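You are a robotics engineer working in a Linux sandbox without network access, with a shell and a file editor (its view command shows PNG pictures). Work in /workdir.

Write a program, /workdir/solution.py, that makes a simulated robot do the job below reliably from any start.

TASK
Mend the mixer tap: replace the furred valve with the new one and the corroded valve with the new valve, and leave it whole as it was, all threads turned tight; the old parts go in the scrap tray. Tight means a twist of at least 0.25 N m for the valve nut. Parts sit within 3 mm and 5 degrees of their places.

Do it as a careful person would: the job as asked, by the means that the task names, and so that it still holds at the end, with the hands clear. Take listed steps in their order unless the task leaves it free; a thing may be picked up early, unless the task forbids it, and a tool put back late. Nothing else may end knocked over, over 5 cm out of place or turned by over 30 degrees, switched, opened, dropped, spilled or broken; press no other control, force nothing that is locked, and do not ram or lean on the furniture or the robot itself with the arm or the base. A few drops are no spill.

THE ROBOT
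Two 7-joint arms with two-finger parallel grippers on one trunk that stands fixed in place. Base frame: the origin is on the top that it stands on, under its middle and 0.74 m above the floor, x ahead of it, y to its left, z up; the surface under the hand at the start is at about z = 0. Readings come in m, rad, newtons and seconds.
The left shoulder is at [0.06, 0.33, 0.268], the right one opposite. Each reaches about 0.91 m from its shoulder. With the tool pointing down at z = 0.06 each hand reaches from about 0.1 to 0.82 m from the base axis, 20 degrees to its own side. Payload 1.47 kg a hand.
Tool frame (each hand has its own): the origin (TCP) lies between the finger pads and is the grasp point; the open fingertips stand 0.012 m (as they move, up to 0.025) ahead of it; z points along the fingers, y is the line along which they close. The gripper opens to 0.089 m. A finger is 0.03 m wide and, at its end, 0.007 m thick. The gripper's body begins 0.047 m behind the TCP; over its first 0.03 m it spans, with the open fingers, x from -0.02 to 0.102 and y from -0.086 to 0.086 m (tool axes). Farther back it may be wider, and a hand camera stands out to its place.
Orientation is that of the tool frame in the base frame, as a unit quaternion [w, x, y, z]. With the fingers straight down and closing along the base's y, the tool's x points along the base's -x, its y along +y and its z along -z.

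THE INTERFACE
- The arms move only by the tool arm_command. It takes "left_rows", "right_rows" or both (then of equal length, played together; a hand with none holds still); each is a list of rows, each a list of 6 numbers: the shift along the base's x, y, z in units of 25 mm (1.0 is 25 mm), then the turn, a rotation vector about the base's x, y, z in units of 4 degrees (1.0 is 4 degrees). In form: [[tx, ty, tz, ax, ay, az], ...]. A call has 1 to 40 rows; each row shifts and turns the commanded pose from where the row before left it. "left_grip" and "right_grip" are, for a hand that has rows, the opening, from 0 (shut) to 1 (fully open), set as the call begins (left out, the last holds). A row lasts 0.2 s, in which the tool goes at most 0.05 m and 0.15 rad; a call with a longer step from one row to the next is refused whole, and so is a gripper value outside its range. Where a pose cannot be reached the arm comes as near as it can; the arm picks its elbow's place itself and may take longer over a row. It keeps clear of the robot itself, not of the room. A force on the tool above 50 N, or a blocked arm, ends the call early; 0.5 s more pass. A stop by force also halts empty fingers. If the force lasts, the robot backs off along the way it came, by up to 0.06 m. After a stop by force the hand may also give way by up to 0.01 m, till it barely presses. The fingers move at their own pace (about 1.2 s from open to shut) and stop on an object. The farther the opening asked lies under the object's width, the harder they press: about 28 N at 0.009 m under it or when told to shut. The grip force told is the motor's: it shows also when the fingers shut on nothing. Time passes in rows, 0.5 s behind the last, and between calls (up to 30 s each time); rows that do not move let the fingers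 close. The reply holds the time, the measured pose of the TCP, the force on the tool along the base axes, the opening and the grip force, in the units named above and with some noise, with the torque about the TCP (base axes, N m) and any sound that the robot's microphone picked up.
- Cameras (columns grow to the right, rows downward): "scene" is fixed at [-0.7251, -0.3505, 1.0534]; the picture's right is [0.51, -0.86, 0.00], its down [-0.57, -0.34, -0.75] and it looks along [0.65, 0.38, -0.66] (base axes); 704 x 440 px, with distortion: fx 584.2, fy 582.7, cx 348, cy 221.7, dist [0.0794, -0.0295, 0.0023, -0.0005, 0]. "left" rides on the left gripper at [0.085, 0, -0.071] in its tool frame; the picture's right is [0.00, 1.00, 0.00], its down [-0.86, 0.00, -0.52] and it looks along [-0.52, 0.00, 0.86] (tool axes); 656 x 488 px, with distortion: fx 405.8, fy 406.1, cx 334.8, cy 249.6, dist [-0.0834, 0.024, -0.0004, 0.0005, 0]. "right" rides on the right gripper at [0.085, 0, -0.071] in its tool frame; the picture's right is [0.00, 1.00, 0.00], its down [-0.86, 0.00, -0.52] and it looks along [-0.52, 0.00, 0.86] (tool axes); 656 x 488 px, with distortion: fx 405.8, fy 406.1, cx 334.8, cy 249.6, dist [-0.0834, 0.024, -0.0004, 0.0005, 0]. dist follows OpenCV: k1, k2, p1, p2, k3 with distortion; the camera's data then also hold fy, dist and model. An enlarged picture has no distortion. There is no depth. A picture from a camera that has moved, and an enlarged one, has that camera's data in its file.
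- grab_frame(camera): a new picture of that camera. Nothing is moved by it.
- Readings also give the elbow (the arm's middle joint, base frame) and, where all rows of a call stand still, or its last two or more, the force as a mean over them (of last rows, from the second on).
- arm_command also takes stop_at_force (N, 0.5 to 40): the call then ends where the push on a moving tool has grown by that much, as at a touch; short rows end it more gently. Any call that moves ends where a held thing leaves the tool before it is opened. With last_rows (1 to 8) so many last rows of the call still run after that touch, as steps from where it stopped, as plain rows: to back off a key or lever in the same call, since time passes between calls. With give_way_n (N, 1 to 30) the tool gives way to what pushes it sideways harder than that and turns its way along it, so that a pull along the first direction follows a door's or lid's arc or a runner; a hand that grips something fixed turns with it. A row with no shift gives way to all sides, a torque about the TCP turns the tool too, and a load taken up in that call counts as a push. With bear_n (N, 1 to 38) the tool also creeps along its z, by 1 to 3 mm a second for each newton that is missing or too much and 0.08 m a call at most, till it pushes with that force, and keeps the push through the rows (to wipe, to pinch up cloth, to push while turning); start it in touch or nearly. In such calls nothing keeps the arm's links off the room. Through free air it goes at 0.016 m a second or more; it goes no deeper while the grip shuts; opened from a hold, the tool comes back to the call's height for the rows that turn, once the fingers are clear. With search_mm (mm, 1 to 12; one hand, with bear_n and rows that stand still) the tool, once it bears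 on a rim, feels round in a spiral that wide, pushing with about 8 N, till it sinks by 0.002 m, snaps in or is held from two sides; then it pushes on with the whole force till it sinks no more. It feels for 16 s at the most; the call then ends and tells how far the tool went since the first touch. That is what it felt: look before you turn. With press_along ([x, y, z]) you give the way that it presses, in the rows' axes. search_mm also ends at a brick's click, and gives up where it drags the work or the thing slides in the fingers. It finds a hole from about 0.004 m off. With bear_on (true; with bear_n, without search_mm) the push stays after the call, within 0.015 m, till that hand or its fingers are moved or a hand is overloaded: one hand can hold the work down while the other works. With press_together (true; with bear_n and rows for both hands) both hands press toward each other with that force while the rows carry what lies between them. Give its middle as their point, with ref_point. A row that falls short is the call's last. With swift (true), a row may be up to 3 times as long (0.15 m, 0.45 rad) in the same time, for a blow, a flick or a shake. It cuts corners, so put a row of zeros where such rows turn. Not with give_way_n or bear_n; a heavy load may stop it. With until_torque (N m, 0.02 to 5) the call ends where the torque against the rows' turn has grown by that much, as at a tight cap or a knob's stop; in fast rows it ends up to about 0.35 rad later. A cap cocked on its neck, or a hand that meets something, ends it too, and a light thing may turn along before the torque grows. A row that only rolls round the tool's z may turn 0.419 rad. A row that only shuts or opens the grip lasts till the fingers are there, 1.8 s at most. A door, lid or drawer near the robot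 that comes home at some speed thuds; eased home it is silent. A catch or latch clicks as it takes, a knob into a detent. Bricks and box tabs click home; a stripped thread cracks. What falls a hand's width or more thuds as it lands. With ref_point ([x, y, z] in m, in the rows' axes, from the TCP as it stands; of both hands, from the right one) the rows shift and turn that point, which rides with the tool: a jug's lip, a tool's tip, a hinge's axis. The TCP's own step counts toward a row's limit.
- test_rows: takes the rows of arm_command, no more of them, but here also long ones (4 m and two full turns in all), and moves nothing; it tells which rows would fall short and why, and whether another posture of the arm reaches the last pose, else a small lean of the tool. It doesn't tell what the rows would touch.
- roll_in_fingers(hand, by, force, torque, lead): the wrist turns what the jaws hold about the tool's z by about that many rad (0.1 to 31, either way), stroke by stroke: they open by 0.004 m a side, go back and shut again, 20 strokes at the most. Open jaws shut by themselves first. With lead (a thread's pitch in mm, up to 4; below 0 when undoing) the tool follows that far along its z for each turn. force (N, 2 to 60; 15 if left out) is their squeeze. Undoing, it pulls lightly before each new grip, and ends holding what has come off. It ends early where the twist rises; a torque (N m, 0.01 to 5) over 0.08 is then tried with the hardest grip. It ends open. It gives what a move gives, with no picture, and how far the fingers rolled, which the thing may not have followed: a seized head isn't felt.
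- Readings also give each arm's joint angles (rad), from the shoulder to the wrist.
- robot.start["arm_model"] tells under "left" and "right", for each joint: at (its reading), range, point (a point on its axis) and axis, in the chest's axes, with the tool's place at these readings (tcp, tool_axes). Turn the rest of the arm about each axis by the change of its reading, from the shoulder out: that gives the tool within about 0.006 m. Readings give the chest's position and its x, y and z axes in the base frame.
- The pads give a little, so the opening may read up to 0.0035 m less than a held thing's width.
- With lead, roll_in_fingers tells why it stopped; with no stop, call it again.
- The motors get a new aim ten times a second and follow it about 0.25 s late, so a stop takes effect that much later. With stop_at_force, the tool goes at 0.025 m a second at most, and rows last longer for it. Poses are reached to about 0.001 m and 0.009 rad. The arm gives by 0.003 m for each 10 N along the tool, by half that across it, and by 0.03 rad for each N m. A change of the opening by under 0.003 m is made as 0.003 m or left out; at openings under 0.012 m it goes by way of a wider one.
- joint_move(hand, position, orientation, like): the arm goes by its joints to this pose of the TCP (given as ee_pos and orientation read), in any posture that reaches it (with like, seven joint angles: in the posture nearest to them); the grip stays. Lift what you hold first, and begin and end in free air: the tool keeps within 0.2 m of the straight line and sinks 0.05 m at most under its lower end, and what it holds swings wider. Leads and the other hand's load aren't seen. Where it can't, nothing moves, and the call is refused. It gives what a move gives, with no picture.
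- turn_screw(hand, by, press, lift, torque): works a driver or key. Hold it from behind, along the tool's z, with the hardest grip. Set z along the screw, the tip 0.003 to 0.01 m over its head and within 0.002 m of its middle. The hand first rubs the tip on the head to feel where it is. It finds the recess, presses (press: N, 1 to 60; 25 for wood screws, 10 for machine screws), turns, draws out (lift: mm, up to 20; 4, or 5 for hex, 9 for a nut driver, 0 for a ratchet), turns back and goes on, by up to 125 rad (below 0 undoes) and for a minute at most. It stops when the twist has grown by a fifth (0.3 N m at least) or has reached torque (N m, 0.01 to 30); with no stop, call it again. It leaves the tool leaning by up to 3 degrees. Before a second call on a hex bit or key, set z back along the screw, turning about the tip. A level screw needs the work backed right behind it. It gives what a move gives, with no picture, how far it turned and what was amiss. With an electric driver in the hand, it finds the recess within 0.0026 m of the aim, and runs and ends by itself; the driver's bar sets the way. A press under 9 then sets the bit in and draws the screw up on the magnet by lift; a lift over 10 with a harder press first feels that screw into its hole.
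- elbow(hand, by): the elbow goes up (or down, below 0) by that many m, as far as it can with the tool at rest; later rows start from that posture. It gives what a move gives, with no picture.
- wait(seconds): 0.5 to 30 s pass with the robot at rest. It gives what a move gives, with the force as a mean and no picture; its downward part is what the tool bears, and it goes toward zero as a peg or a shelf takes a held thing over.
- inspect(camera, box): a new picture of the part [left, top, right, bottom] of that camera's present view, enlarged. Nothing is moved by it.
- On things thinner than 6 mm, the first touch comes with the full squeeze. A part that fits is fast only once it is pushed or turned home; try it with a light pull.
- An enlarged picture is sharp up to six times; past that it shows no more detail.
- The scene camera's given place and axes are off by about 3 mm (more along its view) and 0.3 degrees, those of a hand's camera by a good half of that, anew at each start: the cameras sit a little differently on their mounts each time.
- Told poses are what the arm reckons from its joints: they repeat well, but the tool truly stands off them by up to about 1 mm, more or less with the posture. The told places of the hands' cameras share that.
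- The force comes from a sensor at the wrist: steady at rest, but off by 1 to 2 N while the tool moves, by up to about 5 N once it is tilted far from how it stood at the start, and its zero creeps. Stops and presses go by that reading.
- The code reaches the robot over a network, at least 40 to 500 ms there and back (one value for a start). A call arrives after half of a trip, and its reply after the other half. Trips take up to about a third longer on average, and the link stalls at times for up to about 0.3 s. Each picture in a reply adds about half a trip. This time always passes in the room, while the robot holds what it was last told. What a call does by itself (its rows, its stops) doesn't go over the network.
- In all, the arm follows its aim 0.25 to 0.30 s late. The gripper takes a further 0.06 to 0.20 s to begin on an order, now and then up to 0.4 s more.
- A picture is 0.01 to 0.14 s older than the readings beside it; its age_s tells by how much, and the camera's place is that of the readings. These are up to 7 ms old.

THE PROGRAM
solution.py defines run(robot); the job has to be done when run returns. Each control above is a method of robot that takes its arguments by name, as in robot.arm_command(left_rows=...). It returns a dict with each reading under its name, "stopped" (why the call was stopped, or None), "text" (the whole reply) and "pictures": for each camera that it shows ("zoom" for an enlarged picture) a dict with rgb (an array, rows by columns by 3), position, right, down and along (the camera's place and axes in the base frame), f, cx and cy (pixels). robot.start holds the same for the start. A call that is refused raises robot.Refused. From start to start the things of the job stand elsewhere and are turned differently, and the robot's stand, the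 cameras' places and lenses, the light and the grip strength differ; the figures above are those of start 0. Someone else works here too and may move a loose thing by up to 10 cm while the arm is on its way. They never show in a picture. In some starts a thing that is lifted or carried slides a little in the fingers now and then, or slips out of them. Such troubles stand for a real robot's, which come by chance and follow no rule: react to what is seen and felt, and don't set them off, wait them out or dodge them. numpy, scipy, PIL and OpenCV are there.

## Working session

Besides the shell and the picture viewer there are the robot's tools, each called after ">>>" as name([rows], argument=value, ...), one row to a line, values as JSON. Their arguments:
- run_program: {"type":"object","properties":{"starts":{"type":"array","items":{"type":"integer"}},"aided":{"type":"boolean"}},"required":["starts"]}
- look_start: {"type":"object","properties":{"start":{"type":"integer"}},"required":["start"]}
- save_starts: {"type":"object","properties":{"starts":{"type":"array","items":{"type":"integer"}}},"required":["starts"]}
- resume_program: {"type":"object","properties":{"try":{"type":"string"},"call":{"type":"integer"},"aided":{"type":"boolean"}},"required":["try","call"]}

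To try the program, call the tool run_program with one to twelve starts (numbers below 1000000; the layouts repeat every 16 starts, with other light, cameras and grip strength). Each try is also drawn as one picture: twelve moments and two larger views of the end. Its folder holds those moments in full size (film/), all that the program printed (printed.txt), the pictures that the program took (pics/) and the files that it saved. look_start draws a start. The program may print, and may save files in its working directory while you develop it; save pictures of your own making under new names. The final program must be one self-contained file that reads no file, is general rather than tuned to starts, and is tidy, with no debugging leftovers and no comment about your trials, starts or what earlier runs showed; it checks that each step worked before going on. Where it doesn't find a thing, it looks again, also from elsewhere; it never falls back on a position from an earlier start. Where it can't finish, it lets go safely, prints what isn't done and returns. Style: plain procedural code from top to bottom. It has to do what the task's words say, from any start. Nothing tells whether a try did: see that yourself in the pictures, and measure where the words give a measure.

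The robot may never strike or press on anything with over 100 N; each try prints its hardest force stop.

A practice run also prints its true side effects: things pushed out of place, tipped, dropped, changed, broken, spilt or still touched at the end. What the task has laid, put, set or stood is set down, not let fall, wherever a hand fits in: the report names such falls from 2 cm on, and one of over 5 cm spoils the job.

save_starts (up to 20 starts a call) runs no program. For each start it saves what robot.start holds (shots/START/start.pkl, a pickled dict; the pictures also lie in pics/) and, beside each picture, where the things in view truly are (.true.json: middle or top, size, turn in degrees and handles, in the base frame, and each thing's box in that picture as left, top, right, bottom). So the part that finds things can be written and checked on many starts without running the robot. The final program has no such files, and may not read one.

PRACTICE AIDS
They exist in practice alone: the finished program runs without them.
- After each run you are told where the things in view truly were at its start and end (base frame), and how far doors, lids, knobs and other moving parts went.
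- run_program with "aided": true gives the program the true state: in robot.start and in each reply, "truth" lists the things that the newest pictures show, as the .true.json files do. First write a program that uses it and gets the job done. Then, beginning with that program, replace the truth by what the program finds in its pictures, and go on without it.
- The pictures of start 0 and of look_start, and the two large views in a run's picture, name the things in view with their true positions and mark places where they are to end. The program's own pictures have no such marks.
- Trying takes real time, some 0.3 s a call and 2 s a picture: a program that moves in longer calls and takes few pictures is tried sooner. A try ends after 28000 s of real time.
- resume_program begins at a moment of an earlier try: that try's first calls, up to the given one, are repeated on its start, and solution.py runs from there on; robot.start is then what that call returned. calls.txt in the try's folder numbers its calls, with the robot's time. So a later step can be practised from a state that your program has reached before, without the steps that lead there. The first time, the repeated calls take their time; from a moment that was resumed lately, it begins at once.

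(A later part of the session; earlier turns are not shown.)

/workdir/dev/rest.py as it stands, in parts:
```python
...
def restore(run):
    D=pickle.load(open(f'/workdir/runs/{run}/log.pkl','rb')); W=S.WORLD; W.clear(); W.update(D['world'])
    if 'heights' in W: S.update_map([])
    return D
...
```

```bash
cd /workdir && sed -n 1,380p src/40_task.py
```

```text
# ---------------------------------------------------------------- choosing a grip

def hovering(kind, poses):
    """From here the camera has the top of a part in the middle of its picture."""
    return backed(poses, HOVER + length(kind) - KINDS[kind]['holds'][0][1] - 0.025)


def lifted(kind, spot, poses):
    """Straight up, until a part is clear of the column or of the tray's rim."""
    return shifted(poses, max(0.045, KINDS[kind]['clear'] - spot[2] if spot[2] > 0.08 else 0) * UP)


def all_yaws():
    return WORLD['tap_yaw'] + np.arange(24) * np.pi / 12


def grip_yaws(part):
    """A head is held by its flats, a part on end anyhow, and one that lies across its axis."""
    if part['yaw'] is not None:
        return part['yaw'] + np.arange(8) * np.pi / 4
    if abs(part['axis'][2]) > 0.97:
        return all_yaws()
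    return bearing(part['axis']) + np.add.outer([0, np.pi], [0, -0.2, 0.2]).ravel()


def grip_poses(part, yaws, pitch=0.0, hold=0, offset=0.0):
    """Poses whose pads begin at a hold's place along the part, and stay off what it rests on."""
    poses = np.column_stack([np.zeros((len(yaws), 3)), yaws, np.full(len(yaws), pitch)])
    axes = tool_axes(poses)
    along = KINDS[part['kind']]['holds'][hold][1] + np.abs(part['axis'] @ axes) @ PAD_HALF
    pads = part['foot'] + along[:, None] * part['axis'] + offset * heading(poses[:, 3])
    pads[:, 2] = np.maximum(pads[:, 2], base(part)[2] + 0.004 + np.abs(axes[:, 2]) @ PAD_HALF)
    return backed(shifted(poses, pads), PAD_MIDDLE)


def stances(hand, kind, spot, poses):
    """(cost, pose) for the poses at a spot that leave the hand room, also lifted and drawn back; the best first."""
    sight = [(*(CAMERA * share + (1 - share) * HOVER * UP), 0.004) for share in (0.2, 0.4, 0.6)]
    above = clearances(hand, hovering(kind, poses), jaw_gap(kind), sight, spare=spot)
    cost = (cramp(clearances(hand, poses, jaw_gap(kind), spare=spot))
            + cramp(clearances(hand, lifted(kind, spot, poses), jaw_gap(kind), spare=spot))
            + cramp(above[:, len(sight):]) + cramp(above[:, :len(sight)], -1)
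            + 0.05 * np.abs(twist(hand, poses)) + 0.03 * np.abs(twist(hand, poses) - twist(hand, here(hand)))
            + np.where(np.abs(twist(hand, poses)) < MAX_TWIST, 3 * np.abs(poses[:, 4]), np.inf))
    return [(cost[i], poses[i]) for i in np.argsort(cost) if cost[i] < np.inf]


def varied(options, count):
    """The first few (cost, pose) whose yaws are well apart."""
    chosen = []
    for cost, pose in options:
        if len(chosen) < count and all(abs(wrap(pose[3] - other[3])) > 0.7 for _, other in chosen):
            chosen.append((cost, pose))
    return chosen


def upright_stances(hand, kind, spot, pitch=0.0):
    return stances(hand, kind, spot, grip_poses(standing(kind, spot), all_yaws(), pitch))


def least_cost(hand, kind, spot, pitch=0.0):
    return min((cost for cost, _ in upright_stances(hand, kind, spot, pitch)), default=np.inf)


def release_pitch(lean):
    """The pitch at which a part that leans so in the jaws is set down, and its quarter turns from upright then."""
    upright = np.arctan2(lean[0], -lean[2])
    for quarters in (0, 1, -1, 2, -2):
        if RELEASE_PITCHES[0] < upright - quarters * np.pi / 2 < RELEASE_PITCHES[1]:
            return upright - quarters * np.pi / 2, abs(quarters)


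def grips(part, needs, most_stops=3, margin=12):
    """Ways to take a part, the best first.

    `needs` gives the cost of delivering it for each (hand, pitch) that can. A grip's `stops` tells how often
    the part has to be set down and taken anew before it is upright in such a grip.
    """
    kind, found = part['kind'], []
    holds = range(len(KINDS[kind]['holds']))
    styles = [(3 * hold * is_upright(part) + 400 * abs(offset), pitch, hold, offset) for pitch in PITCHES
              for hold in (holds if is_upright(part) else holds[-1:]) for offset in (0, -0.008, 0.008)]
    for awkward, pitch, hold, offset in sorted(styles, key=lambda style: style[0] + 3 * abs(style[1])):
        if awkward + 3 * abs(pitch) > min((grip['cost'] for grip in found), default=np.inf) + margin:
            break
        plain = is_upright(part) and not awkward and part['place'] != 'loose'
        for hand in HANDS:
            options = stances(hand, kind, base(part), grip_poses(part, grip_yaws(part), pitch, hold, offset))
            if part['yaw'] is not None and part['place'] == 'bench':
                options = sorted(((c + 3 * (pose[3] != part['yaw']), pose) for c, pose in options), key=lambda o: o[0])
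            for cost, pose in varied(options, 2):
                stops = 0 if plain and (hand, pitch) in needs else 1 + release_pitch(part['axis'] @ tool_axes(pose))[1]
                cost += awkward + (7 * stops if stops else needs[hand, pitch] - min(needs.values()))
                if stops <= most_stops:
                    found.append(dict(cost=cost, stops=stops, hand=hand, yaw=pose[3], style=(pitch, hold, offset)))
    return sorted(found, key=lambda grip: grip['cost'])


# ---------------------------------------------------------------- taking and setting down

def feel_down(hand, goal, force):
    """Move to the goal, slowly at the end, until something is met. Returns how far short it stopped."""
    short = np.inf
    for _ in range(4):
        start = here(hand)
        way = max(np.linalg.norm(goal[:3] - start[:3]), 1e-6)
        marks = np.r_[np.arange(way - 0.005, 0.014, -0.005), np.arange(min(way - 0.001, 0.014), 0, -0.0012), 0] / way
        poses = shifted(np.tile(goal, (len(marks), 1)), marks[:, None] * (start[:3] - goal[:3]))
        stopped = play(hand, rows_through(hand, poses), stop_at_force=force)['stopped']
        before, short = short, np.linalg.norm(goal[:3] - here(hand)[:3])
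        if not stopped or short < 0.009 or before - short < 0.0015:
            break
    return short


def note_hold(hand, part):
    """Note where the part's middle is, and how it leans, in the tool's axes. The jaws have centred it."""
    axes = orientation(hand).as_matrix()
    part.update(place='hand', grasp=(middle(part) - here(hand)[:3]) @ axes * [1, 0, 1],
                lean=unit(part['axis'] @ axes * [1, 0, 1]), ruled_out=[])
    WORLD['held'][hand] = part


def close_on(hand, part, pose, width):
    """Move onto a part and shut the jaws. Raises Lost where they do not find it."""
    start = here(hand)
    if feel_down(hand, pose, 6) < 0.003:
        settle(hand, pose)
        if abs(set_jaws(hand, 0) - width) < 0.004:
            return note_hold(hand, part)
        set_jaws(hand, jaw_gap(part['kind']))
    straight(hand, start)
    part.update(place='lost', ruled_out=part.get('ruled_out', []) + [middle(part)])
    raise Lost('the %s was not between the fingers' % part['name'])


def look_again(hand, part):
    """Correct a part's place from close by. Returns the picture; raises Lost where it does not show the part."""
    picture = snap(hand)
    foot, score = fit_place(picture, part, 0.025)
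    if score < GOOD_FIT[part['kind']]:
        part['place'] = 'lost'
        raise Lost('the %s is not where it was' % part['name'])
    part['foot'] = foot
    if part['kind'] == 'head' and is_upright(part):
        yaw = flat_yaw(picture, part, part['yaw'] or here(hand)[3])
        if part['yaw'] is None or abs(yaw - part['yaw']) > 0.05:
            part['yaw'] = yaw
    return picture


def go_over(part, needs, most_stops):
    """Hover over a part with open jaws. Returns the grip that this prepares."""
    for grip in (grips(part, needs, most_stops) or grips(part, needs))[:8]:
        kind, pose = part['kind'], grip_poses(part, [grip['yaw']], *grip['style'])[0]
        if travel(grip['hand'], hovering(kind, pose), jaw_gap(kind), then=[pose, lifted(kind, base(part), pose)]):
            return grip
    raise Trouble('the %s cannot be reached' % part['name'])


def pick_up(part, needs, most_stops=3):
    """Take a part from the column, or from where a last look shows it, and lift it. Returns the grip."""
    on_column = part['place'] in ('tap', 'loose')
    for _ in range(3):
        grip, foot, yaw = go_over(part, needs, most_stops), part['foot'], part['yaw']
        if not on_column:
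            look_again(grip['hand'], part)
        if apart(foot, part['foot']) < 0.005 and yaw == part['yaw']:
            break
    hand, kind, spot = grip['hand'], part['kind'], base(part)
    pose = grip_poses(part, [grip['yaw']], *grip['style'])[0]
    if not on_column:
        straight(hand, hovering(kind, pose))
    close_on(hand, part, pose, KINDS[kind]['holds'][grip['style'][1]][0])
    if on_column:
        straight(hand, shifted(pose, 0.012 * UP), step=0.003)
    straight(hand, lifted(kind, spot, pose), step=0.012)
    return grip


def placings(hand, spot, yaws=None):
    """(cost, pose) for setting the held part on a spot, the best first."""
    part, yaws = WORLD['held'][hand], all_yaws() if yaws is None else yaws
    pitch, quarters = release_pitch(part['lean'])
    centre = spot + (girth(part['kind']) if quarters == 1 else length(part['kind']) / 2) * UP
    poses = np.column_stack([np.tile(centre, (len(yaws), 1)), yaws, np.full(len(yaws), pitch)])
    return stances(hand, part['kind'], spot, shifted(poses, -tool_axes(poses) @ part['grasp']))


def as_set(part, pose, place, height):
    """The held part as it will rest when it is let go at this pose."""
    axes = tool_axes(pose)
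    axis = axes @ part['lean']
    axis = UP * np.sign(axis[2]) if abs(axis[2]) > 0.7 else heading(bearing(axis))
    resting = dict(part, place=place, axis=axis, yaw=pose[3] if part['kind'] == 'head' and axis[2] > 0 else None,
                   foot=pose[:3] + axes @ part['grasp'] - axis * length(part['kind']) / 2)
    return dict(resting, foot=resting['foot'] + (height - base(resting)[2]) * UP)


def let_go(hand, place, height):
    """Open the jaws on a part that rests at this height, and draw back."""
    part = WORLD['held'].pop(hand)
    part.update(as_set(part, here(hand), place, height))
    set_jaws(hand, jaw_gap(part['kind']))
    straight(hand, hovering(part['kind'], here(hand)))


def carry_over(hand, spot, yaws=None):
    """Bring the held part over a spot. Returns the pose that will set it there, or None."""
    for _, pose in varied(placings(hand, spot, yaws), 3):
        if travel(hand, lifted(WORLD['held'][hand]['kind'], spot, pose), then=[pose]):
            return pose
    return None


def set_down(hand, pose, place, height):
    """Lower the held part until it stands, and let go. False, with the part lifted again, where the spot is taken."""
    above = here(hand)
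    if feel_down(hand, shifted(pose, -0.005 * UP), 3) > 0.017:
        straight(hand, above)
        return False
    let_go(hand, place, height)
    return True


def free_spots(hand, takers):
    """Bare places on the bench, near the work, that this hand and one of the takers reach with ease."""
    spots = map_points()[(WORLD['bare'] > 0.04) & on_bench(map_points(), 0.08)]
    room = room_gap(spots + 0.005 * UP)
    stretch = {h: np.maximum(np.abs(apart(spots, SHOULDER[h]) - 0.48) - 0.18, 0) for h in HANDS}
    cost = (0.3 * apart(spots, here(hand)) + 0.7 * apart(spots, WORLD['column']['axis']) + 3 * np.maximum(0.1 - room, 0)
            + sum(3 * np.maximum(0.26 - apart(spots, post), 0) for post in (*SHOULDER.values(), -0.05 * heading(0.0)))
            + 2 * stretch[hand] + 2 * np.min([stretch[h] for h in takers], 0) + np.where(room > 0.05, 0, np.inf))
    while cost.min(initial=np.inf) < np.inf:
        yield cost.min(), spots[cost.argmin()]
        cost[apart(spots, spots[cost.argmin()]) < 0.05] = np.inf


def park(hand, needs, most_stops=0):
    """Set the held part on a bare place from which it can go on with so many stops at most."""
    part = WORLD['held'][hand]
    spots = list(islice(free_spots(hand, {taker for taker, _ in needs}), 40))
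    for some in (spots[:8], spots[8:24], spots[24:]):
        plans = []
        for distance, spot in some:
            for cost, pose in varied(placings(hand, spot), 1 if release_pitch(part['lean'])[1] != 1 else 4):
                onward = grips(as_set(part, pose, 'bench', 0.0), needs, most_stops, margin=0)
                if onward:
                    plans.append((10 * distance + cost + onward[0]['cost'], spot, pose))
        for _, spot, pose in sorted(plans, key=lambda plan: plan[0])[:6]:
            above = lifted(part['kind'], spot, pose)
            if (travel(hand, backed(pose, 0.13), then=[above, pose])
                    and bare_reach(snap(hand), spot[None, None])[0, 0] > 0.02):
                straight(hand, above)
                if set_down(hand, pose, 'bench', 0.0):
                    return
    raise Trouble('there is no free place for the %s' % part['name'])


def take(part, needs):
    """Get a part upright into a grip that can deliver it, by way of the bench if need be. Returns that grip."""
    most_stops = 3
    for _ in range(6):
        grip = pick_up(part, needs, most_stops)
        if grip['stops'] == 0:
            return grip
        most_stops = grip['stops'] - 1
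        park(grip['hand'], needs, most_stops)
    raise Trouble('no grip will do for the %s' % part['name'])


# ---------------------------------------------------------------- finding a part again

def ground_height(points):
    """The height of the bench, the board or the tray's floor under these points."""
    u, w = tap_coordinates(points)
    on_board = (np.abs(u) < BOARD_SIZE[0] / 2) & (np.abs(w) < BOARD_SIZE[1] / 2)
    return np.where(on_board, BOARD_SIZE[2], TRAY_FLOOR * over_tray(points))


def sightings(picture, part, centre, reach):
    """(score, middle, axis) for the likeliest ways in which a part may rest round a point, the best first."""
    kind, field = part['kind'], edge_field(picture['rgb'], 2)
    spots = centre + grid(reach, 2.8 * np.linalg.norm(centre - picture['position']) / picture['f'])
    spots = spots[on_bench(spots, -0.02)] * [1, 1, 0]
    spots += ground_height(spots)[:, None] * UP
    pixels = project(picture, spots)
    spots = spots[((pixels > 20) & (pixels < np.array(picture['rgb'].shape[1::-1]) - 20)).all(1)]
    spots = spots[prism_gap(spots + 0.01 * UP, known_prisms()) > 0.004]
    spots = spots[np.concatenate([bare_reach(picture, some[None] + 0.012 * UP)[0] for some in np.array_split(spots, 4)]) < 0.011]
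    found = []
    for axis in [UP, -UP, *heading(np.arange(24) * np.pi / 12)] if len(spots) else []:
        middles = spots + (length(kind) / 2 if axis[2] else girth(kind)) * UP
        scores = match(picture, field, KINDS[kind]['shape'], middles - axis * length(kind) / 2, axis)
        for _ in range(4):
            found.append((scores.max(), middles[scores.argmax()], axis))
            scores[apart(middles, middles[scores.argmax()]) < 0.02] = -1
    return sorted(found, key=lambda sighting: -sighting[0])


def fit_freely(pictures, kind, centre, axis):
    """Shift and tilt a part until its outline suits all pictures. Returns its mean score, middle and axis."""
    def best(middles, axes, blur):
        feet = middles - axes * length(kind) / 2
        scores = np.mean([match(picture, field, KINDS[kind]['shape'], feet, axes)
                          for picture, field in zip(pictures, fields[blur])], 0)
        return scores.max(), middles[scores.argmax()], axes[scores.argmax()]

    fields = {blur: [edge_field(picture['rgb'], blur) for picture in pictures] for blur in (3, 1.5)}
    ray = pictures[0]['position'] - centre
    middles = centre + np.arange(-centre[2] + 0.007, 0.17 - centre[2], 0.002)[:, None] * ray / ray[2]
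    score, centre, axis = best(middles, np.tile(axis, (len(middles), 1)), 3)
    for size, blur in [(3, 3)] * 3 + [(1.5, 3), (1.5, 1.5), (1, 1.5), (0.5, 1.5), (0.3, 1.5)]:
        change = size * WORLD['dice'].normal(0, 1, (2, 300, 3)) * np.linspace(0, 1, 300)[:, None] ** 0.5
        score, centre, axis = best(centre + 0.001 * change[0], unit(axis + 0.06 * change[1]), blur)
    return score, centre, axis


def seek(part):
    """Find a part again: by touch if it may have fallen onto the column, else by looking round where it was."""
    kind, centre = part['kind'], part['foot'] * [1, 1, 0]
    ruled_out = part.setdefault('ruled_out', [])
    column = WORLD['column']['axis']
    if apart(centre, column) < 0.06 and all(apart(column, place) > 0.01 for place in ruled_out):
        rest = KINDS[kind]['seat'] + THREAD_PITCH * THREAD_TURNS * (kind == 'nut')
        return part.update(place='loose', foot=column + rest * UP, axis=UP, yaw=WORLD['tap_yaw'] if kind == 'head' else None)
    eyes, tried = [], []
    for offset in [np.zeros(3)] * 2 + list(0.2 * heading(np.arange(6) * np.pi / 3)):
        picture = view(centre + offset, 0.36, eyes)
        if picture is None:
            continue
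        eyes.append(picture['position'])
        found = sightings(picture, part, centre + offset, 0.16)
        for _ in range(2):
            found = [sighting for sighting in found if all(apart(sighting[1], place) > 0.015 for place in tried)]
            if not found:
                break
            spot, pictures = found[0][1], [picture]
            tried.append(spot)
            for _ in range(2):
                pictures += filter(None, [view(spot, 0.22, [other['position'] for other in pictures], 0.5)])
            starts = [sighting for sighting in found if apart(sighting[1], spot) < 0.015][:5]
            starts += [(0, start[1], -start[2]) for start in starts]
            score, spot, axis = max((fit_freely(pictures, kind, *start[1:]) for start in starts), key=lambda fit: fit[0])
            if score > 0.5:
                axis = UP * np.sign(axis[2]) if abs(axis[2]) > 0.985 else axis
                part.update(foot=spot - axis * length(kind) / 2, axis=axis, yaw=None)
                return part.update(place='tray' if in_tray(base(part)) else 'bench')
    raise Trouble('the %s was not found again' % part['name'])


def persist(step, *arguments):
    """Do a step; whenever it loses a part, find that part and do the step again."""
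    for _ in range(15):
        try:
            for part in WORLD['parts']:
                if part['place'] == 'lost':
                    seek(part)
            return step(*arguments)
        except Lost as loss:
            print(loss)
    raise Trouble('parts keep getting lost')


# ---------------------------------------------------------------- work at a column

def seat_point(column, kind):
    return column['axis'] + KINDS[kind]['seat'] * UP


def turning_yaws(hand, column):
    """The longest run of yaws, in rising order, through which the hand can turn the nut."""
    yaws = bearing(column['axis'] - SHOULDER[hand]) + np.linspace(-1, 1, 29) * (MAX_TWIST - 0.3)
    poses = grip_poses(standing('nut', seat_point(column, 'nut')), yaws)
    cost = cramp(clearances(hand, poses, jaw_gap('nut'), spare=column['axis']))
    labels, count = ndimage.label(cost < cost.min() + 0.8)
    return max((yaws[labels == label] for label in range(1, count + 1)), key=len, default=yaws[:0])
```

```bash
cd /workdir && sed -n 380,730p src/40_task.py; cat dev/tail.py; cat dev/rest.py; cat dev/c4.py
```

```text
def hand_cost(hand, column):
    """How little room a hand has for the work at a column."""
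    room = sum(least_cost(hand, kind, seat_point(column, kind)) for kind in ('head', 'nut', 'valve'))
    stroke = max(len(turning_yaws(hand, column)) - 3, 1e-3)
    return room + 12 / stroke + 3 * abs(apart(column['axis'], SHOULDER[hand]) - 0.4)


def measure_column(hand, column):
    """See the cap from three sides: that gives the column's axis, the head's flats and the camera's error."""
    head, seen = column['head'], []
    poses = [hovering('head', pose) for _, pose in upright_stances(hand, 'head', head['foot'])]
    poses.sort(key=lambda pose: twist(hand, pose) * np.sign(-twist(hand, here(hand)) or 1))
    for pose in [poses[i * (len(poses) - 1) // 8] for i in (1, 4, 7)]:
        if travel(hand, pose, jaw_gap('head')):
            picture = snap(hand)
            foot, score = fit_place(picture, head, 0.012)
            if score > GOOD_FIT['head']:
                flat = flat_yaw(picture, dict(head, foot=foot), WORLD['tap_yaw'])
                seen.append((complex(*foot[:2]), np.exp(1j * here(hand)[3]), np.exp(8j * flat)))
    if len(seen) < 2:
        return False
    feet, sides, flats = np.array(seen).T
    terms = np.vstack([np.column_stack([np.ones(len(sides)), sides]), [0, 0.15]])
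    axis, error = np.linalg.lstsq(terms, np.r_[feet, 0], rcond=None)[0]
    WORLD['camera_error'][hand] += [error.real, -error.imag, 0]
    column.update(axis=np.array([axis.real, axis.imag, 0]), flat=np.angle(flats.sum()) / 8)
    head['yaw'] = column['flat']
    for kind in KINDS:
        column[kind]['foot'] = seat_point(column, kind)
    return True


def turn(hand, angle, step, rise=0.0, after=(), **options):
    """Turn the tool about the upright. Returns the reply and the angle that it turned."""
    before, count = twist(hand, here(hand)), int(abs(angle) / step) + 1
    reply = play(hand, [row(rise / count * UP, angle / count * UP)] * count + list(after), **options)
    return reply, twist(hand, here(hand)) - before


def regrip_nut(hand, column, yaw, turns_up):
    """Let go of the nut, turn back to this yaw and take it again. Returns the force that the bare hand read."""
    width = KINDS['nut']['holds'][0][0]
    set_jaws(hand, width + 0.008)
    column['nut']['foot'] = seat_point(column, 'nut') + THREAD_PITCH * np.clip(turns_up, 0, THREAD_TURNS) * UP
    pose = grip_poses(column['nut'], [yaw])[0]
    turn(hand, twist(hand, pose) - twist(hand, here(hand)), 0.38)
    straight(hand, pose)
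    force = reading(hand, 'force')[2]
    if abs(set_jaws(hand, 0) - width) > 0.004:
        raise Trouble('the nut is not between the fingers')
    return force


def unscrew(hand, column):
    """Undo the nut stroke by stroke, with a light pull after each, and lift it off."""
    nut, yaws = column['nut'], turning_yaws(hand, column)
    pose = grip_poses(nut, yaws[:1])[0]
    if not travel(hand, hovering('nut', pose), jaw_gap('nut'), then=[pose]) or feel_down(hand, pose, 6) > 0.003:
        raise Trouble('the nut cannot be reached')
    stroke = (yaws[-1] - yaws[0]) / (2 * np.pi)
    for turns in np.arange(0, 3 * THREAD_TURNS, stroke):
        bare = regrip_nut(hand, column, yaws[0], turns)
        turn(hand, 2 * np.pi * stroke, 0.26, THREAD_PITCH * stroke, [row(0.0015 * UP)] * 2 + [STILL] * 2)
        if bare - reading(hand, 'force')[2] < 3.5:
            pose[3] = here(hand)[3]
            nut['foot'] = nut['foot'] + (here(hand)[2] - grip_poses(nut, yaws[:1])[0, 2]) * UP
            note_hold(hand, nut)
            straight(hand, lifted('nut', seat_point(column, 'nut'), pose), step=0.012)
            return
    raise Trouble('the nut does not come off')


def put_on(hand, column, yaws):
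    """Lower the held part onto its column. False, with the part lifted again, where it does not go down."""
    name = WORLD['held'][hand]['kind']
    kind, seat = KINDS[name], seat_point(column, name)
    pose = next((pose for pose in (carry_over(hand, seat, some) for some in yaws) if pose is not None), None)
    if pose is None:
        raise Trouble('the column cannot be reached with the %s' % name)
    home = 0.004 + THREAD_PITCH * THREAD_TURNS * (name == 'nut')
    above = shifted(pose, (kind['entry'] + 0.003 - kind['seat']) * UP)
    if feel_down(hand, above, 5) < 0.002:
        settle(hand, above)
        feel_down(hand, shifted(pose, -0.004 * UP), 8)
    for _ in range(2):
        if here(hand)[2] - pose[2] > home:
            play(hand, [STILL] * 3, bear_n=8, search_mm=5)
            feel_down(hand, np.r_[here(hand)[:2], pose[2] - 0.004, here(hand)[3:]], 8)
    if here(hand)[2] - pose[2] <= home:
        return True
    straight(hand, lifted(name, seat, np.r_[here(hand)[:2], pose[2:]]), step=0.012)
    return False


def tighten(hand, column, yaws):
    """Turn the nut on in small steps. Returns the twist that it has borne at least twice."""
    regrip_nut(hand, column, yaws[-1], 0)
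    twists = [0.0]
    for _ in range(min(30, int((yaws[-1] - yaws[0]) / 0.03))):
        turn(hand, -0.03, 0.1, after=[STILL])
        twists = sorted(twists + [reading(hand, 'wrist_torque')[2]])
        if twists[-2] >= TIGHT:
            break
    return twists[-2]


def screw_down(hand, column, yaws):
    """Run the nut down its thread and tighten it. False where it binds before it is down."""
    del WORLD['held'][hand]
    column['nut'].update(place='tap', axis=UP)
    stroke, turns = yaws[-1] - yaws[0], 0.0
    while turns < 3 * THREAD_TURNS:
        regrip_nut(hand, column, yaws[-1], THREAD_TURNS - turns)
        if turns < 0.5:
            reply, angle = turn(hand, -stroke, 0.26, bear_n=4)
        else:
            reply, angle = turn(hand, -stroke, 0.2, -THREAD_PITCH * stroke / (2 * np.pi), until_torque=0.15)
        turns += max(-angle / (2 * np.pi), 0.05)
        if reply['stopped'] and tighten(hand, column, yaws) >= TIGHT_ENOUGH:
            set_jaws(hand, jaw_gap('nut'))
            straight(hand, hovering('nut', here(hand)))
            return turns > THREAD_TURNS - 0.7
    raise Trouble('the nut does not get tight')


def press_cap(hand, head):
    """Press on the cap with shut fingers until the head snaps home, giving way to what pushes sideways."""
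    over = np.r_[head['foot'][:2], CAP_HEIGHT + 0.037, head['yaw'], 0]
    straight(hand, over)
    set_jaws(hand, 0)
    play(hand, [row(-0.001 * UP)] * 30, stop_at_force=3)
    pushed = np.zeros(3)
    while np.linalg.norm(reading(hand, 'force')) < 43 and pushed[2] > -0.03:
        step = 0.00015 * reading(hand, 'force') * [1, 1, 0] - 0.0015 * UP
        reply = play(hand, [row(step), STILL])
        pushed = np.zeros(3) if reply['stopped'] else pushed + step
        if reply['stopped'] or 'snap' in reply['text']:
            break
    play(hand, [row((0.012 * UP - pushed) / 4)] * 4 + [STILL])


def holds_fast(hand, head):
    """Try the head with a light pull."""
    pose = grip_poses(head, [head['yaw']])[0]
    set_jaws(hand, jaw_gap('head'))
    feel_down(hand, pose, 6)
    set_jaws(hand, 0)
    bare, fast = reading(hand, 'force')[2], False
    for _ in range(6):
        reply = play(hand, [row(0.0006 * UP), STILL, STILL])
        fast = bare - reading(hand, 'force')[2] > 2 and 'pop' not in reply['text']
        if fast:
            break
    set_jaws(hand, jaw_gap('head'))
    straight(hand, hovering('head', pose))
    return fast


# ---------------------------------------------------------------- the tray

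def tray_spots():
    """(cost, spot) for the places on the tray's floor that are clear of what is in it."""
    centre, yaw = WORLD['tray']
    spots = [(0.5 * (a == 0) + 0.2 * (b != 0), centre + a * heading(yaw) + b * heading(yaw + np.pi / 2) + TRAY_FLOOR * UP)
             for a in (-0.03, 0.03, 0) for b in (0, -0.018, 0.018)]
    inside = [part for part in WORLD['parts'] if part['place'] == 'tray']
    return [(cost, spot) for cost, spot in spots if all(
        apart(spot, part['foot'] + share * length(part['kind']) * part['axis']) > 0.03
        for part in inside for share in (0, 0.5, 1))]


def tray_plans(hand, pitch):
    """(cost, spot) for the places in the tray that this hand reaches at this pitch, the best first."""
    plans = [(cost + least_cost(hand, 'valve', spot, pitch), spot) for cost, spot in tray_spots()]
    return sorted((plan for plan in plans if plan[0] < np.inf), key=lambda plan: plan[0])


def over_tray(points):
    centre, yaw = WORLD['tray']
    sides = (points - centre) @ heading(yaw + np.array([0, np.pi / 2])).T
    return (np.abs(sides) < TRAY_SIZE[:2] / 2).all(-1)


def in_tray(point):
    return over_tray(point) and point[2] < 0.015


def see_tray(picture):
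    """Find the tray in this picture or in others, and follow it if it has been moved. Returns that picture."""
    centre, eyes = WORLD['tray'][0], []
    for offset in [np.zeros(3)] * 2 + list(0.15 * heading(np.arange(6) * np.pi / 3)):
        tray = picture and spot_tray(picture)
        if tray:
            WORLD['tray'] = tray
            for part in WORLD['parts']:
                if part['place'] == 'tray' and apart(tray[0], centre) > 0.015:
                    part['foot'] = part['foot'] + tray[0] - centre
            return picture
        picture = view(centre + offset, 0.38, eyes)
        eyes += [picture['position']] if picture else []
    raise Trouble('the tray was not found again')


def scrap(valve):
    """Stand an old valve in the tray."""
    barred = set()
    while valve['place'] != 'tray':
        needs = {(hand, pitch): plans[0][0] for hand in HANDS for pitch in PITCHES[:-1]
                 for plans in [tray_plans(hand, pitch)] if plans and (hand, pitch) not in barred}
        if not needs:
            raise Trouble('the tray is out of reach')
        grip = take(valve, needs)
        hand, pitch = grip['hand'], grip['style'][0]
        for _, spot in tray_plans(hand, pitch)[:1]:
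            there = any(travel(hand, backed(pose, 0.16)) for _, pose in varied(placings(hand, spot), 2))
            see_tray(snap(hand) if there else None)
        for _, spot in tray_plans(hand, pitch)[:2]:
            pose = carry_over(hand, spot)
            if pose is not None and set_down(hand, pose, 'tray', TRAY_FLOOR):
                break
        else:
            barred.add((hand, pitch))
            park(hand, {pair: cost for pair, cost in needs.items() if pair not in barred} or needs)


def check_tray(valves):
    """See that the old valves are in the tray."""
    for valve in valves:
        scrap(valve)
    picture = see_tray(None)
    for valve in valves:
        foot, score = fit_place(picture, valve, 0.015)
        if score < GOOD_FIT['valve'] or not in_tray(base(dict(valve, foot=foot))):
            valve['place'] = 'lost'
            raise Lost('the %s is not seen in the tray' % valve['name'])


# ---------------------------------------------------------------- the steps

def strip(hand, column, kind):
    """Take a part off the column and stand it on the bench."""
    part, needs = column[kind], {(hand, 0.0): 0}
    if part['place'] == 'tap' and kind == 'nut':
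        unscrew(hand, column)
        park(hand, needs)
    elif base(part)[2] > 0.03:
        grip = pick_up(part, needs)
        if kind == 'head':
            column.setdefault('head_yaw', grip['yaw'])
        park(grip['hand'], needs, max(grip['stops'] - 1, 0))


def fit(hand, column, part):
    """Put a part on the column and make it fast."""
    kind, needs = part['kind'], {(hand, 0.0): 0}
    for _ in range(4):
        take(part, needs)
        if kind == 'nut':
            yaws = turning_yaws(hand, column)
            if put_on(hand, column, [yaws[-1:], yaws]):
                if screw_down(hand, column, yaws):
                    return
                unscrew(hand, column)
        elif kind == 'head':
            flats = column['flat'] + np.arange(8) * np.pi / 4
            first = np.abs(wrap(flats - column.get('head_yaw', 0))).argmin()
            if put_on(hand, column, [flats[[first]], flats]):
                let_go(hand, 'tap', KINDS[kind]['seat'])
                part['foot'] = seat_point(column, kind)
                for _ in range(2):
                    press_cap(hand, part)
                    if holds_fast(hand, part):
                        return
                pick_up(part, needs, 0)
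        elif put_on(hand, column, [None]):
            return let_go(hand, 'tap', KINDS[kind]['seat'])
        park(hand, needs)
    raise Trouble('the %s does not go home' % part['name'])


def mend(column):
    """Strip one column, change its valve and build it up again."""
    WORLD['column'] = column
    hands = sorted((hand_cost(hand, column), hand) for hand in HANDS)
    hand = next((hand for cost, hand in hands if cost < 100 and measure_column(hand, column)), None)
    if hand is None:
        raise Trouble('neither hand can work at the %s column' % column['name'])
    for kind in ('head', 'shroud', 'nut'):
        persist(strip, hand, column, kind)
    persist(scrap, column['valve'])
    other = next(other for other in WORLD['columns'] if other is not column)
    new = max(spare_valves(), key=lambda valve: 1 / apart(valve['foot'], column['axis']) - 1 / apart(valve['foot'], other['axis']))
    for part in (new, column['nut'], column['shroud'], column['head']):
        persist(fit, hand, column, part)


def list_columns():
    """Note both columns and the parts that are on them."""
    for name, colour, u in (('hot', 'red', -COLUMN_PITCH / 2), ('cold', 'blue', COLUMN_PITCH / 2)):
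        column = dict(name=name, axis=tap_point(u, 0))
        for kind in KINDS:
            column[kind] = standing(kind, seat_point(column, kind), name=name + ' ' + kind, place='tap', colour=colour)
            WORLD['parts'].append(column[kind])
        WORLD['columns'].append(column)


def stand_back(hand):
    """Set down whatever the hand has, and go up to rest."""
    if hand in WORLD['held']:
        try:
            park(hand, {(hand, 0.0): 0}, 3)
        except Lost:
            pass
        except Trouble:
            feel_down(hand, shifted(here(hand), -here(hand)[2] * UP), 3)
            WORLD['held'].pop(hand)
    if reading(hand, 'grasp_force') > 5:
        set_jaws(hand, min(float(reading(hand, 'opening')) + 0.02, FULL_OPENING))
    if here(hand)[2] < 0.3:
        places = rests(hand)
        any(travel(hand, place) for place in places[np.argsort(apart(places, here(hand)))][:4])


def run(robot):
    WORLD.clear()
    WORLD.update(robot=robot, now=dict(robot.start), parts=[], columns=[], held={}, dice=np.random.default_rng(0),
                 camera_error={hand: np.zeros(3) for hand in HANDS})
    try:
        picture = find_tap()
        list_columns()
        survey(picture)
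        for column in WORLD['columns']:
            mend(column)
        persist(check_tray, [column['valve'] for column in WORLD['columns']])
    except (Trouble, robot.Refused) as trouble:
        print('not finished:', trouble)
    for hand in HANDS:
        try:
            stand_back(hand)
        except (Trouble, robot.Refused) as trouble:
            print('the %s hand is not clear: %s' % (hand, trouble))


# ---- dev only
import pickle as _pk, time as _tm, sys as _sys, traceback as _tb
_run, _call, _fit_place, _seek, _play, _fit_freely = run, call, fit_place, seek, play, fit_freely
_LOG = []; _T = {'truth': []}; _DROP = np.random.default_rng(1); _SEEKS = []
DEV_INHAND = False; DEV_DROP = 0.0; DEV_MAXDROPS = 8
def _who():
    f = _sys._getframe(2); names = []
    while f and len(names) < 9:
        n = f.f_code.co_name
        if n in ('_run', 'run'): break
        if n not in ('play', 'call', '<listcomp>', '<genexpr>', 'persist', 'mend', '_w', 'follow', 'swing', 'take') and n not in names[-1:]: names.append(n)
        f = f.f_back
    return '<'.join(names[:4])
def _near(mid, kind):
    c = [t for t in _T['truth'] if 'centre' in t and kind in t['name'] and 'block' not in t['name'] and (kind != 'valve' or 'nut' not in t['name'])]
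    return min(c, key=lambda t: np.linalg.norm(np.array(t['centre']) - mid), default=None)
def call(name, **a):
    n = len(_LOG) + 1
    try: r = _call(name, **a)
    except Exception as e:
        _LOG.append(dict(name=name, args=a, refused=str(e))); print('  %d %s REFUSED %s' % (n, name, e)); raise
    if r.get('truth'): _T['truth'] = r['truth']
    _LOG.append(dict(name=name, args=a, who=_who(), reply={k: v for k, v in r.items() if k != 'pictures'},
                     held={h: {k: v for k, v in p.items()} for h, p in WORLD['held'].items()}, parts=[dict(p) for p in WORLD['parts']] if name == 'grab_frame' else None,
                     err={h: e.copy() for h, e in WORLD['camera_error'].items()}, tray=WORLD.get('tray')))
    note = ' | '.join(l for l in r['text'].split('\n') if not l.startswith(('left_', 'right_', 't:', 'chest', 'left joints', 'right joints')))
    note = note.replace('the force on the tool changed by as much as was asked', 'touch').split('; the commanded')[0]
    if name == 'test_rows':
        if 'short' in r['text']: print('  %d test %s' % (n, r['text'][:230]))
    elif name in ('grab_frame', 'inspect'): print('  %d pic %s %s' % (n, a['camera'], _who()))
    else:
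        h = a.get('hand') or ('left' if 'left_rows' in a else 'right'); p = here(h)
        print('  %d %s %.0f %s [%.4f %.4f %.4f %.0f %.0f] j3 %.2f F%s Tz %.2f op %.4f g %.0f %s %s' % (n, h[0], r.get('t', 0), 'JM' if name == 'joint_move' else len(a.get(h + '_rows', [])), *p[:3], *np.degrees(p[3:]), reading(h, 'joint angles')[2], str(reading(h, 'force').tolist()).replace(',', ''), reading(h, 'wrist_torque')[2], reading(h, 'opening'), reading(h, 'grasp_force'), _who(), note[:150]))
    return r
def fit_place(picture, part, reach):
    f, s = _fit_place(picture, part, reach)
    if 'name' in part:
        mid = middle(dict(part, foot=f)); t = _near(mid, part['kind'])
        print('   FIT', part['name'], mid.round(4), 'score %.2f' % s, 'truth', t and (t['name'], t['centre'], t['tilt']))
    return f, s
def fit_freely(pictures, kind, centre, axis):
    s, c, a = _fit_freely(pictures, kind, centre, axis)
    print('   free %.2f' % s, c.round(3), a.round(2))
    return s, c, a
def seek(part):
    n0, lost_at = len(_LOG), part['foot'].copy()
    try: _seek(part)
    finally:
        _SEEKS.append(dict(first=n0 + 1, last=len(_LOG), lost_at=lost_at, part=dict(part)))
        t = _near(middle(part), part['kind'])
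        print('   SEEK', part['name'], 'lost at', lost_at.round(3), '->', part['place'], middle(part).round(4), 'tilt %.0f' % np.degrees(np.arccos(np.clip(part['axis'][2], -1, 1))), 'truth', t and (t['name'], t['centre'], t['tilt'], t['yaw']))
def play(hand, rows, opening=None, **options):
    part = WORLD['held'].get(hand)
    if part and len(rows) > 1 and _T.get('drops', 0) < DEV_MAXDROPS and _DROP.random() < DEV_DROP and 'bear_n' not in options:
        k = _DROP.integers(1, len(rows))
        if not _play(hand, rows[:k], opening, **options)['stopped']:
            _T['drops'] = _T.get('drops', 0) + 1
            call('arm_command', **{hand + '_rows': [STILL] * 3, hand + '_grip': (reading(hand, 'opening') + 0.012) / FULL_OPENING})
            print('   DROP', part['name'], here(hand).round(3))
            check_hold(hand, dict(text='left the tool'))
    return _play(hand, rows, opening, **options)
def _inhand(hand, tag):
    part = WORLD['held'].get(hand)
    if not part: return
    call('grab_frame', camera=hand); axes = orientation(hand).as_matrix(); p = here(hand)[:3]
    t = _near(p + axes @ part['grasp'], part['kind'])
    if t: print('   INHAND', tag, part['name'], 'true mid', (1000 * (np.array(t['centre']) - p) @ axes).round(1), 'thought', (1000 * part['grasp']).round(1), 'tilt', t['tilt'], t['name'])
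def _after(name, tag):
    f = globals()[name]
    def _w(hand, *a, **k):
        r = f(hand, *a, **k); _inhand(hand, tag); return r
    globals()[name] = _w
def run(robot):
    global _DROP
    np.set_printoptions(suppress=True, linewidth=200, precision=4)
    _DROP = np.random.default_rng(int(robot.start['pictures']['scene']['rgb'].sum()))
    if robot.start.get('truth') and DEV_INHAND:
        _after('carry_over', 'arrived')
    try:
        _run(robot)
    except Exception:
        _tb.print_exc(file=_sys.stdout)
    _pk.dump(dict(log=_LOG, seeks=_SEEKS, start={k: v for k, v in robot.start.items() if k != 'pictures'}, world={k: v for k, v in WORLD.items() if k not in ('robot', 'clutter')}), open('log.pkl', 'wb'))
    print('cpu %.0f' % _tm.process_time()); print(' ' * 2500)
import pickle,sys,numpy as np,json
sys.path.insert(0,'/workdir')
import solution as S
from scipy import ndimage
from PIL import Image
np.set_printoptions(suppress=True,precision=3,linewidth=200)
def restore(run):
    D=pickle.load(open(f'/workdir/runs/{run}/log.pkl','rb')); W=S.WORLD; W.clear(); W.update(D['world'])
    if 'heights' in W: S.update_map([])
    return D
import glob,functools
@functools.lru_cache(None)
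def picfiles(run):
    L=pickle.load(open(f'/workdir/runs/{run}/log.pkl','rb'))['log']
    ns=[i+1 for i,e in enumerate(L) if e['name'] in ('grab_frame','inspect') and 'reply' in e]
    fs=sorted((f for f in glob.glob(f'/workdir/runs/{run}/pics/*.png') if '/000_' not in f),key=lambda f:int(f.split('/')[-1].split('_')[0]))
    assert len(ns)==len(fs),(len(ns),len(fs))
    return dict(zip(ns,fs))
def pic(run,n,err=0.0):
    f=picfiles(run)[n]
    p=json.load(open(f[:-4]+'.json')); p['rgb']=np.array(Image.open(f).convert('RGB'))
    return S.prepared(p,err)
def mont(items,cols,path='/tmp/m.png',scale=1):
    import cv2
    ims=[cv2.resize(np.uint8(pic(*i)['rgb']) if isinstance(i,tuple) else np.uint8(i),None,fx=scale,fy=scale,interpolation=cv2.INTER_AREA if scale<1 else cv2.INTER_CUBIC) for i in items]
    import geo; geo.sheet(ims,cols,path)
def at_call(D,n):
    W=S.WORLD
    for e in D['log'][:n]:
        if 'reply' in e: W['now'].update({k:v for k,v in e['reply'].items() if k.startswith(S.HANDS)})
        if e.get('parts'): W['parts']=e['parts']
        if 'held' in e: W['held']=e['held']
from rest import *
D=restore('025_start32'); W=S.WORLD; parts=W['parts']; at_call(D,473); W['parts']=parts
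W['dice']=np.random.default_rng(0)
p=S.spare_valves()[0]; g=S.grips(p,{('left',0.0):0})[0]
goal=S.hovering('valve',S.grip_poses(p,[g['yaw']])[0])
a,b=S.to_polar('left',S.here('left')),S.to_polar('left',goal); print(a,b,S.reading('left','joint angles'))
res=sorted(((S.route_cost('left',c,0.039,False,False)[0],i,c) for i,c in enumerate(S.plain_routes('left',a,b))),key=lambda x:x[0])
for cost,i,c in res[:3]:
    legs=S.route_cost('left',c,0.039,False,False)[1]; G=S.clearances('left',np.vstack(legs),0.039)
    print(round(cost),c[2],[len(l) for l in legs]); print(G.min(1),G.argmin(1))
```

```bash
cd /workdir && tail -40 runs/025_start32/printed.txt | cut -c1-220; cd dev && cat > c5.py <<'E'
from rest import *
D=restore('025_start32'); W=S.WORLD
for p in W['parts']: print(p['name'],p['place'],p['foot'])
print(len(D['log']))
E
python c5.py
```

```text
  430 l 779 6 [0.1550 0.0101 0.2040 69 -0] j3 0.83 F[0.4 0.1 -0.9] Tz -0.02 op 0.0389 g 28 straight<unscrew<strip 
  432 l 782 5 [0.1455 0.0422 0.2801 69 0] j3 0.65 F[0.7 -0.3 -0.5] Tz -0.02 op 0.0389 g 28 travel<park<strip 
  433 l 784 JM [0.2653 0.1115 0.2794 52 0] j3 -0.02 F[0.5 -0.3 -0.9] Tz -0.02 op 0.0389 g 28 travel<park<strip 
  434 l 786 JM [0.3517 0.2597 0.2796 30 -0] j3 -0.01 F[0.5 0.0 -0.6] Tz -0.02 op 0.0389 g 28 travel<park<strip 
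  436 l 788 10 [0.4698 0.2301 0.1591 30 -0] j3 0.00 F[0.8 0.0 -0.5] Tz -0.02 op 0.0389 g 28 travel<park<strip 
  438 pic left snap<park<strip
  439 l 790 3 [0.4703 0.2295 0.0740 30 0] j3 0.01 F[0.5 -0.2 -0.7] Tz -0.02 op 0.0389 g 27 straight<park<strip 
  440 l 794 20 [0.4704 0.2300 0.0293 30 0] j3 0.01 F[1.0 -0.2 0.0] Tz -0.02 op 0.0389 g 28 feel_down<set_down<park<strip stopped in row 17 (left hand): touch
  441 l 796 1 [0.4704 0.2300 0.0292 30 0] j3 0.01 F[0.7 -0.3 0.0] Tz -0.02 op 0.0529 g 0 set_jaws<let_go<set_down<park 
  442 l 797 3 [0.4698 0.2300 0.0908 30 0] j3 0.01 F[0.5 -0.3 0.0] Tz -0.03 op 0.0529 g 0 straight<let_go<set_down<park 
  444 l 803 10 [0.3846 0.2512 0.2799 30 0] j3 0.02 F[0.5 -0.2 -0.1] Tz -0.03 op 0.0389 g 0 travel<go_over<pick_up<scrap 
  445 l 805 JM [0.3104 0.1088 0.2799 -19 -0] j3 0.02 F[0.8 -0.2 0.2] Tz -0.03 op 0.0389 g 0 travel<go_over<pick_up<scrap 
  446 l 807 JM [0.1548 0.0107 0.2799 -75 0] j3 0.01 F[0.4 -0.3 0.2] Tz -0.02 op 0.0389 g 0 travel<go_over<pick_up<scrap 
  448 l 809 4 [0.1557 0.0085 0.2300 -74 -0] j3 0.02 F[0.6 0.0 0.2] Tz -0.02 op 0.0389 g 0 travel<go_over<pick_up<scrap 
  450 l 816 27 [0.1555 0.0105 0.1414 -75 -0] j3 0.04 F[0.6 -0.2 -0.1] Tz -0.03 op 0.0389 g 0 feel_down<close_on<pick_up<scrap 
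  451 l 817 1 [0.1555 0.0104 0.1415 -75 -0] j3 0.04 F[0.5 -0.1 -0.2] Tz -0.02 op 0.0389 g 0 settle<close_on<pick_up<scrap 
  452 l 818 1 [0.1555 0.0104 0.1414 -75 -0] j3 0.04 F[0.6 -0.1 -0.1] Tz -0.03 op 0.0389 g 0 settle<close_on<pick_up<scrap 
  453 l 818 1 [0.1554 0.0087 0.1412 -75 -0] j3 0.04 F[0.4 -0.1 0.0] Tz -0.02 op 0.0389 g 0 settle<close_on<pick_up<scrap 
  454 l 820 1 [0.1554 0.0087 0.1412 -75 -0] j3 0.04 F[0.5 -0.1 -0.1] Tz -0.02 op 0.0159 g 28 set_jaws<close_on<pick_up<scrap 
  455 l 822 5 [0.1557 0.0097 0.1540 -75 0] j3 0.04 F[-0.7 -2.3 -0.7] Tz -0.02 op 0.0159 g 28 straight<pick_up<scrap 
  456 l 823 4 [0.1555 0.0105 0.1946 -75 -0] j3 0.01 F[0.7 -0.3 -0.7] Tz -0.03 op 0.0159 g 28 straight<pick_up<scrap 
  458 r 830 24 [0.2745 -0.2679 0.3518 -99 -0] j3 0.02 F[-0.6 0.4 -0.7] Tz 0.01 op 0.0581 g 0 make_room<travel<scrap 
  459 r 832 JM [0.2374 -0.4653 0.3522 -127 -0] j3 0.01 F[-0.5 0.4 0.6] Tz -0.01 op 0.0581 g 0 make_room<travel<scrap 
  460 r 834 JM [0.0569 -0.5537 0.3523 -155 0] j3 -0.02 F[-0.2 0.3 0.3] Tz 0.00 op 0.0581 g 0 make_room<travel<scrap 
  461 r 836 JM [-0.1395 -0.4313 0.3520 172 -0] j3 -0.04 F[-0.3 0.1 -0.1] Tz -0.02 op 0.0581 g 0 make_room<travel<scrap 
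  463 r 840 13 [-0.3465 -0.5658 0.3809 179 -0] j3 -0.02 F[-0.9 0.1 0.1] Tz 0.00 op 0.0581 g 0 make_room<travel<scrap 
  465 l 843 11 [0.0897 -0.1562 0.2166 -15 0] j3 0.27 F[0.7 -0.4 -0.7] Tz -0.02 op 0.0159 g 28 travel<scrap 
  466 pic left snap<scrap
  468 l 846 7 [0.0894 -0.1566 0.1024 -30 -0] j3 0.28 F[0.3 0.0 -0.3] Tz -0.02 op 0.0159 g 28 travel<carry_over<scrap 
  470 pic left _inhand<scrap
   INHAND arrived cold valve true mid [-1.4  0.2 20.4] thought [-1.1 -0.  20.2] tilt 2 corroded valve
  471 l 851 20 [0.0895 -0.1571 0.0577 -30 -0] j3 0.27 F[0.4 0.0 0.2] Tz -0.02 op 0.0159 g 28 feel_down<set_down<scrap stopped in row 18 (left hand): touch
  472 l 852 1 [0.0895 -0.1571 0.0576 -30 -0] j3 0.27 F[0.4 -0.1 -0.2] Tz -0.02 op 0.0389 g 0 set_jaws<let_go<set_down<scrap 
  473 l 853 3 [0.0901 -0.1564 0.1445 -30 -0] j3 0.30 F[0.7 -0.1 -0.2] Tz -0.03 op 0.0389 g 0 straight<let_go<set_down<scrap 
not finished: the new valve cannot be reached
  475 l 860 10 [0.0815 -0.0099 0.2799 -30 -0] j3 0.24 F[0.6 -0.3 0.1] Tz -0.02 op 0.0389 g 0 travel<stand_back 
  476 l 862 JM [0.2998 0.0889 0.2801 11 -0] j3 0.02 F[0.8 0.0 0.2] Tz -0.03 op 0.0389 g 0 travel<stand_back 
  478 l 865 5 [0.3007 0.0904 0.3796 11 -0] j3 0.03 F[0.5 -0.5 0.2] Tz -0.03 op 0.0389 g 0 travel<stand_back 
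cpu 42
                                                                                                                                                                                                                            
hot head tap [0.154 0.189 0.134]
hot shroud tap [0.154 0.19  0.102]
hot nut tap [0.154 0.189 0.104]
hot valve tray [ 0.057 -0.141  0.004]
cold head bench [0.341 0.219 0.   ]
cold shroud bench [ 0.24 -0.14  0.  ]
cold nut bench [0.47 0.23 0.  ]
cold valve tray [ 0.088 -0.157  0.004]
new valve bench [0.264 0.539 0.   ]
new valve tap [0.154 0.191 0.088]
478
```

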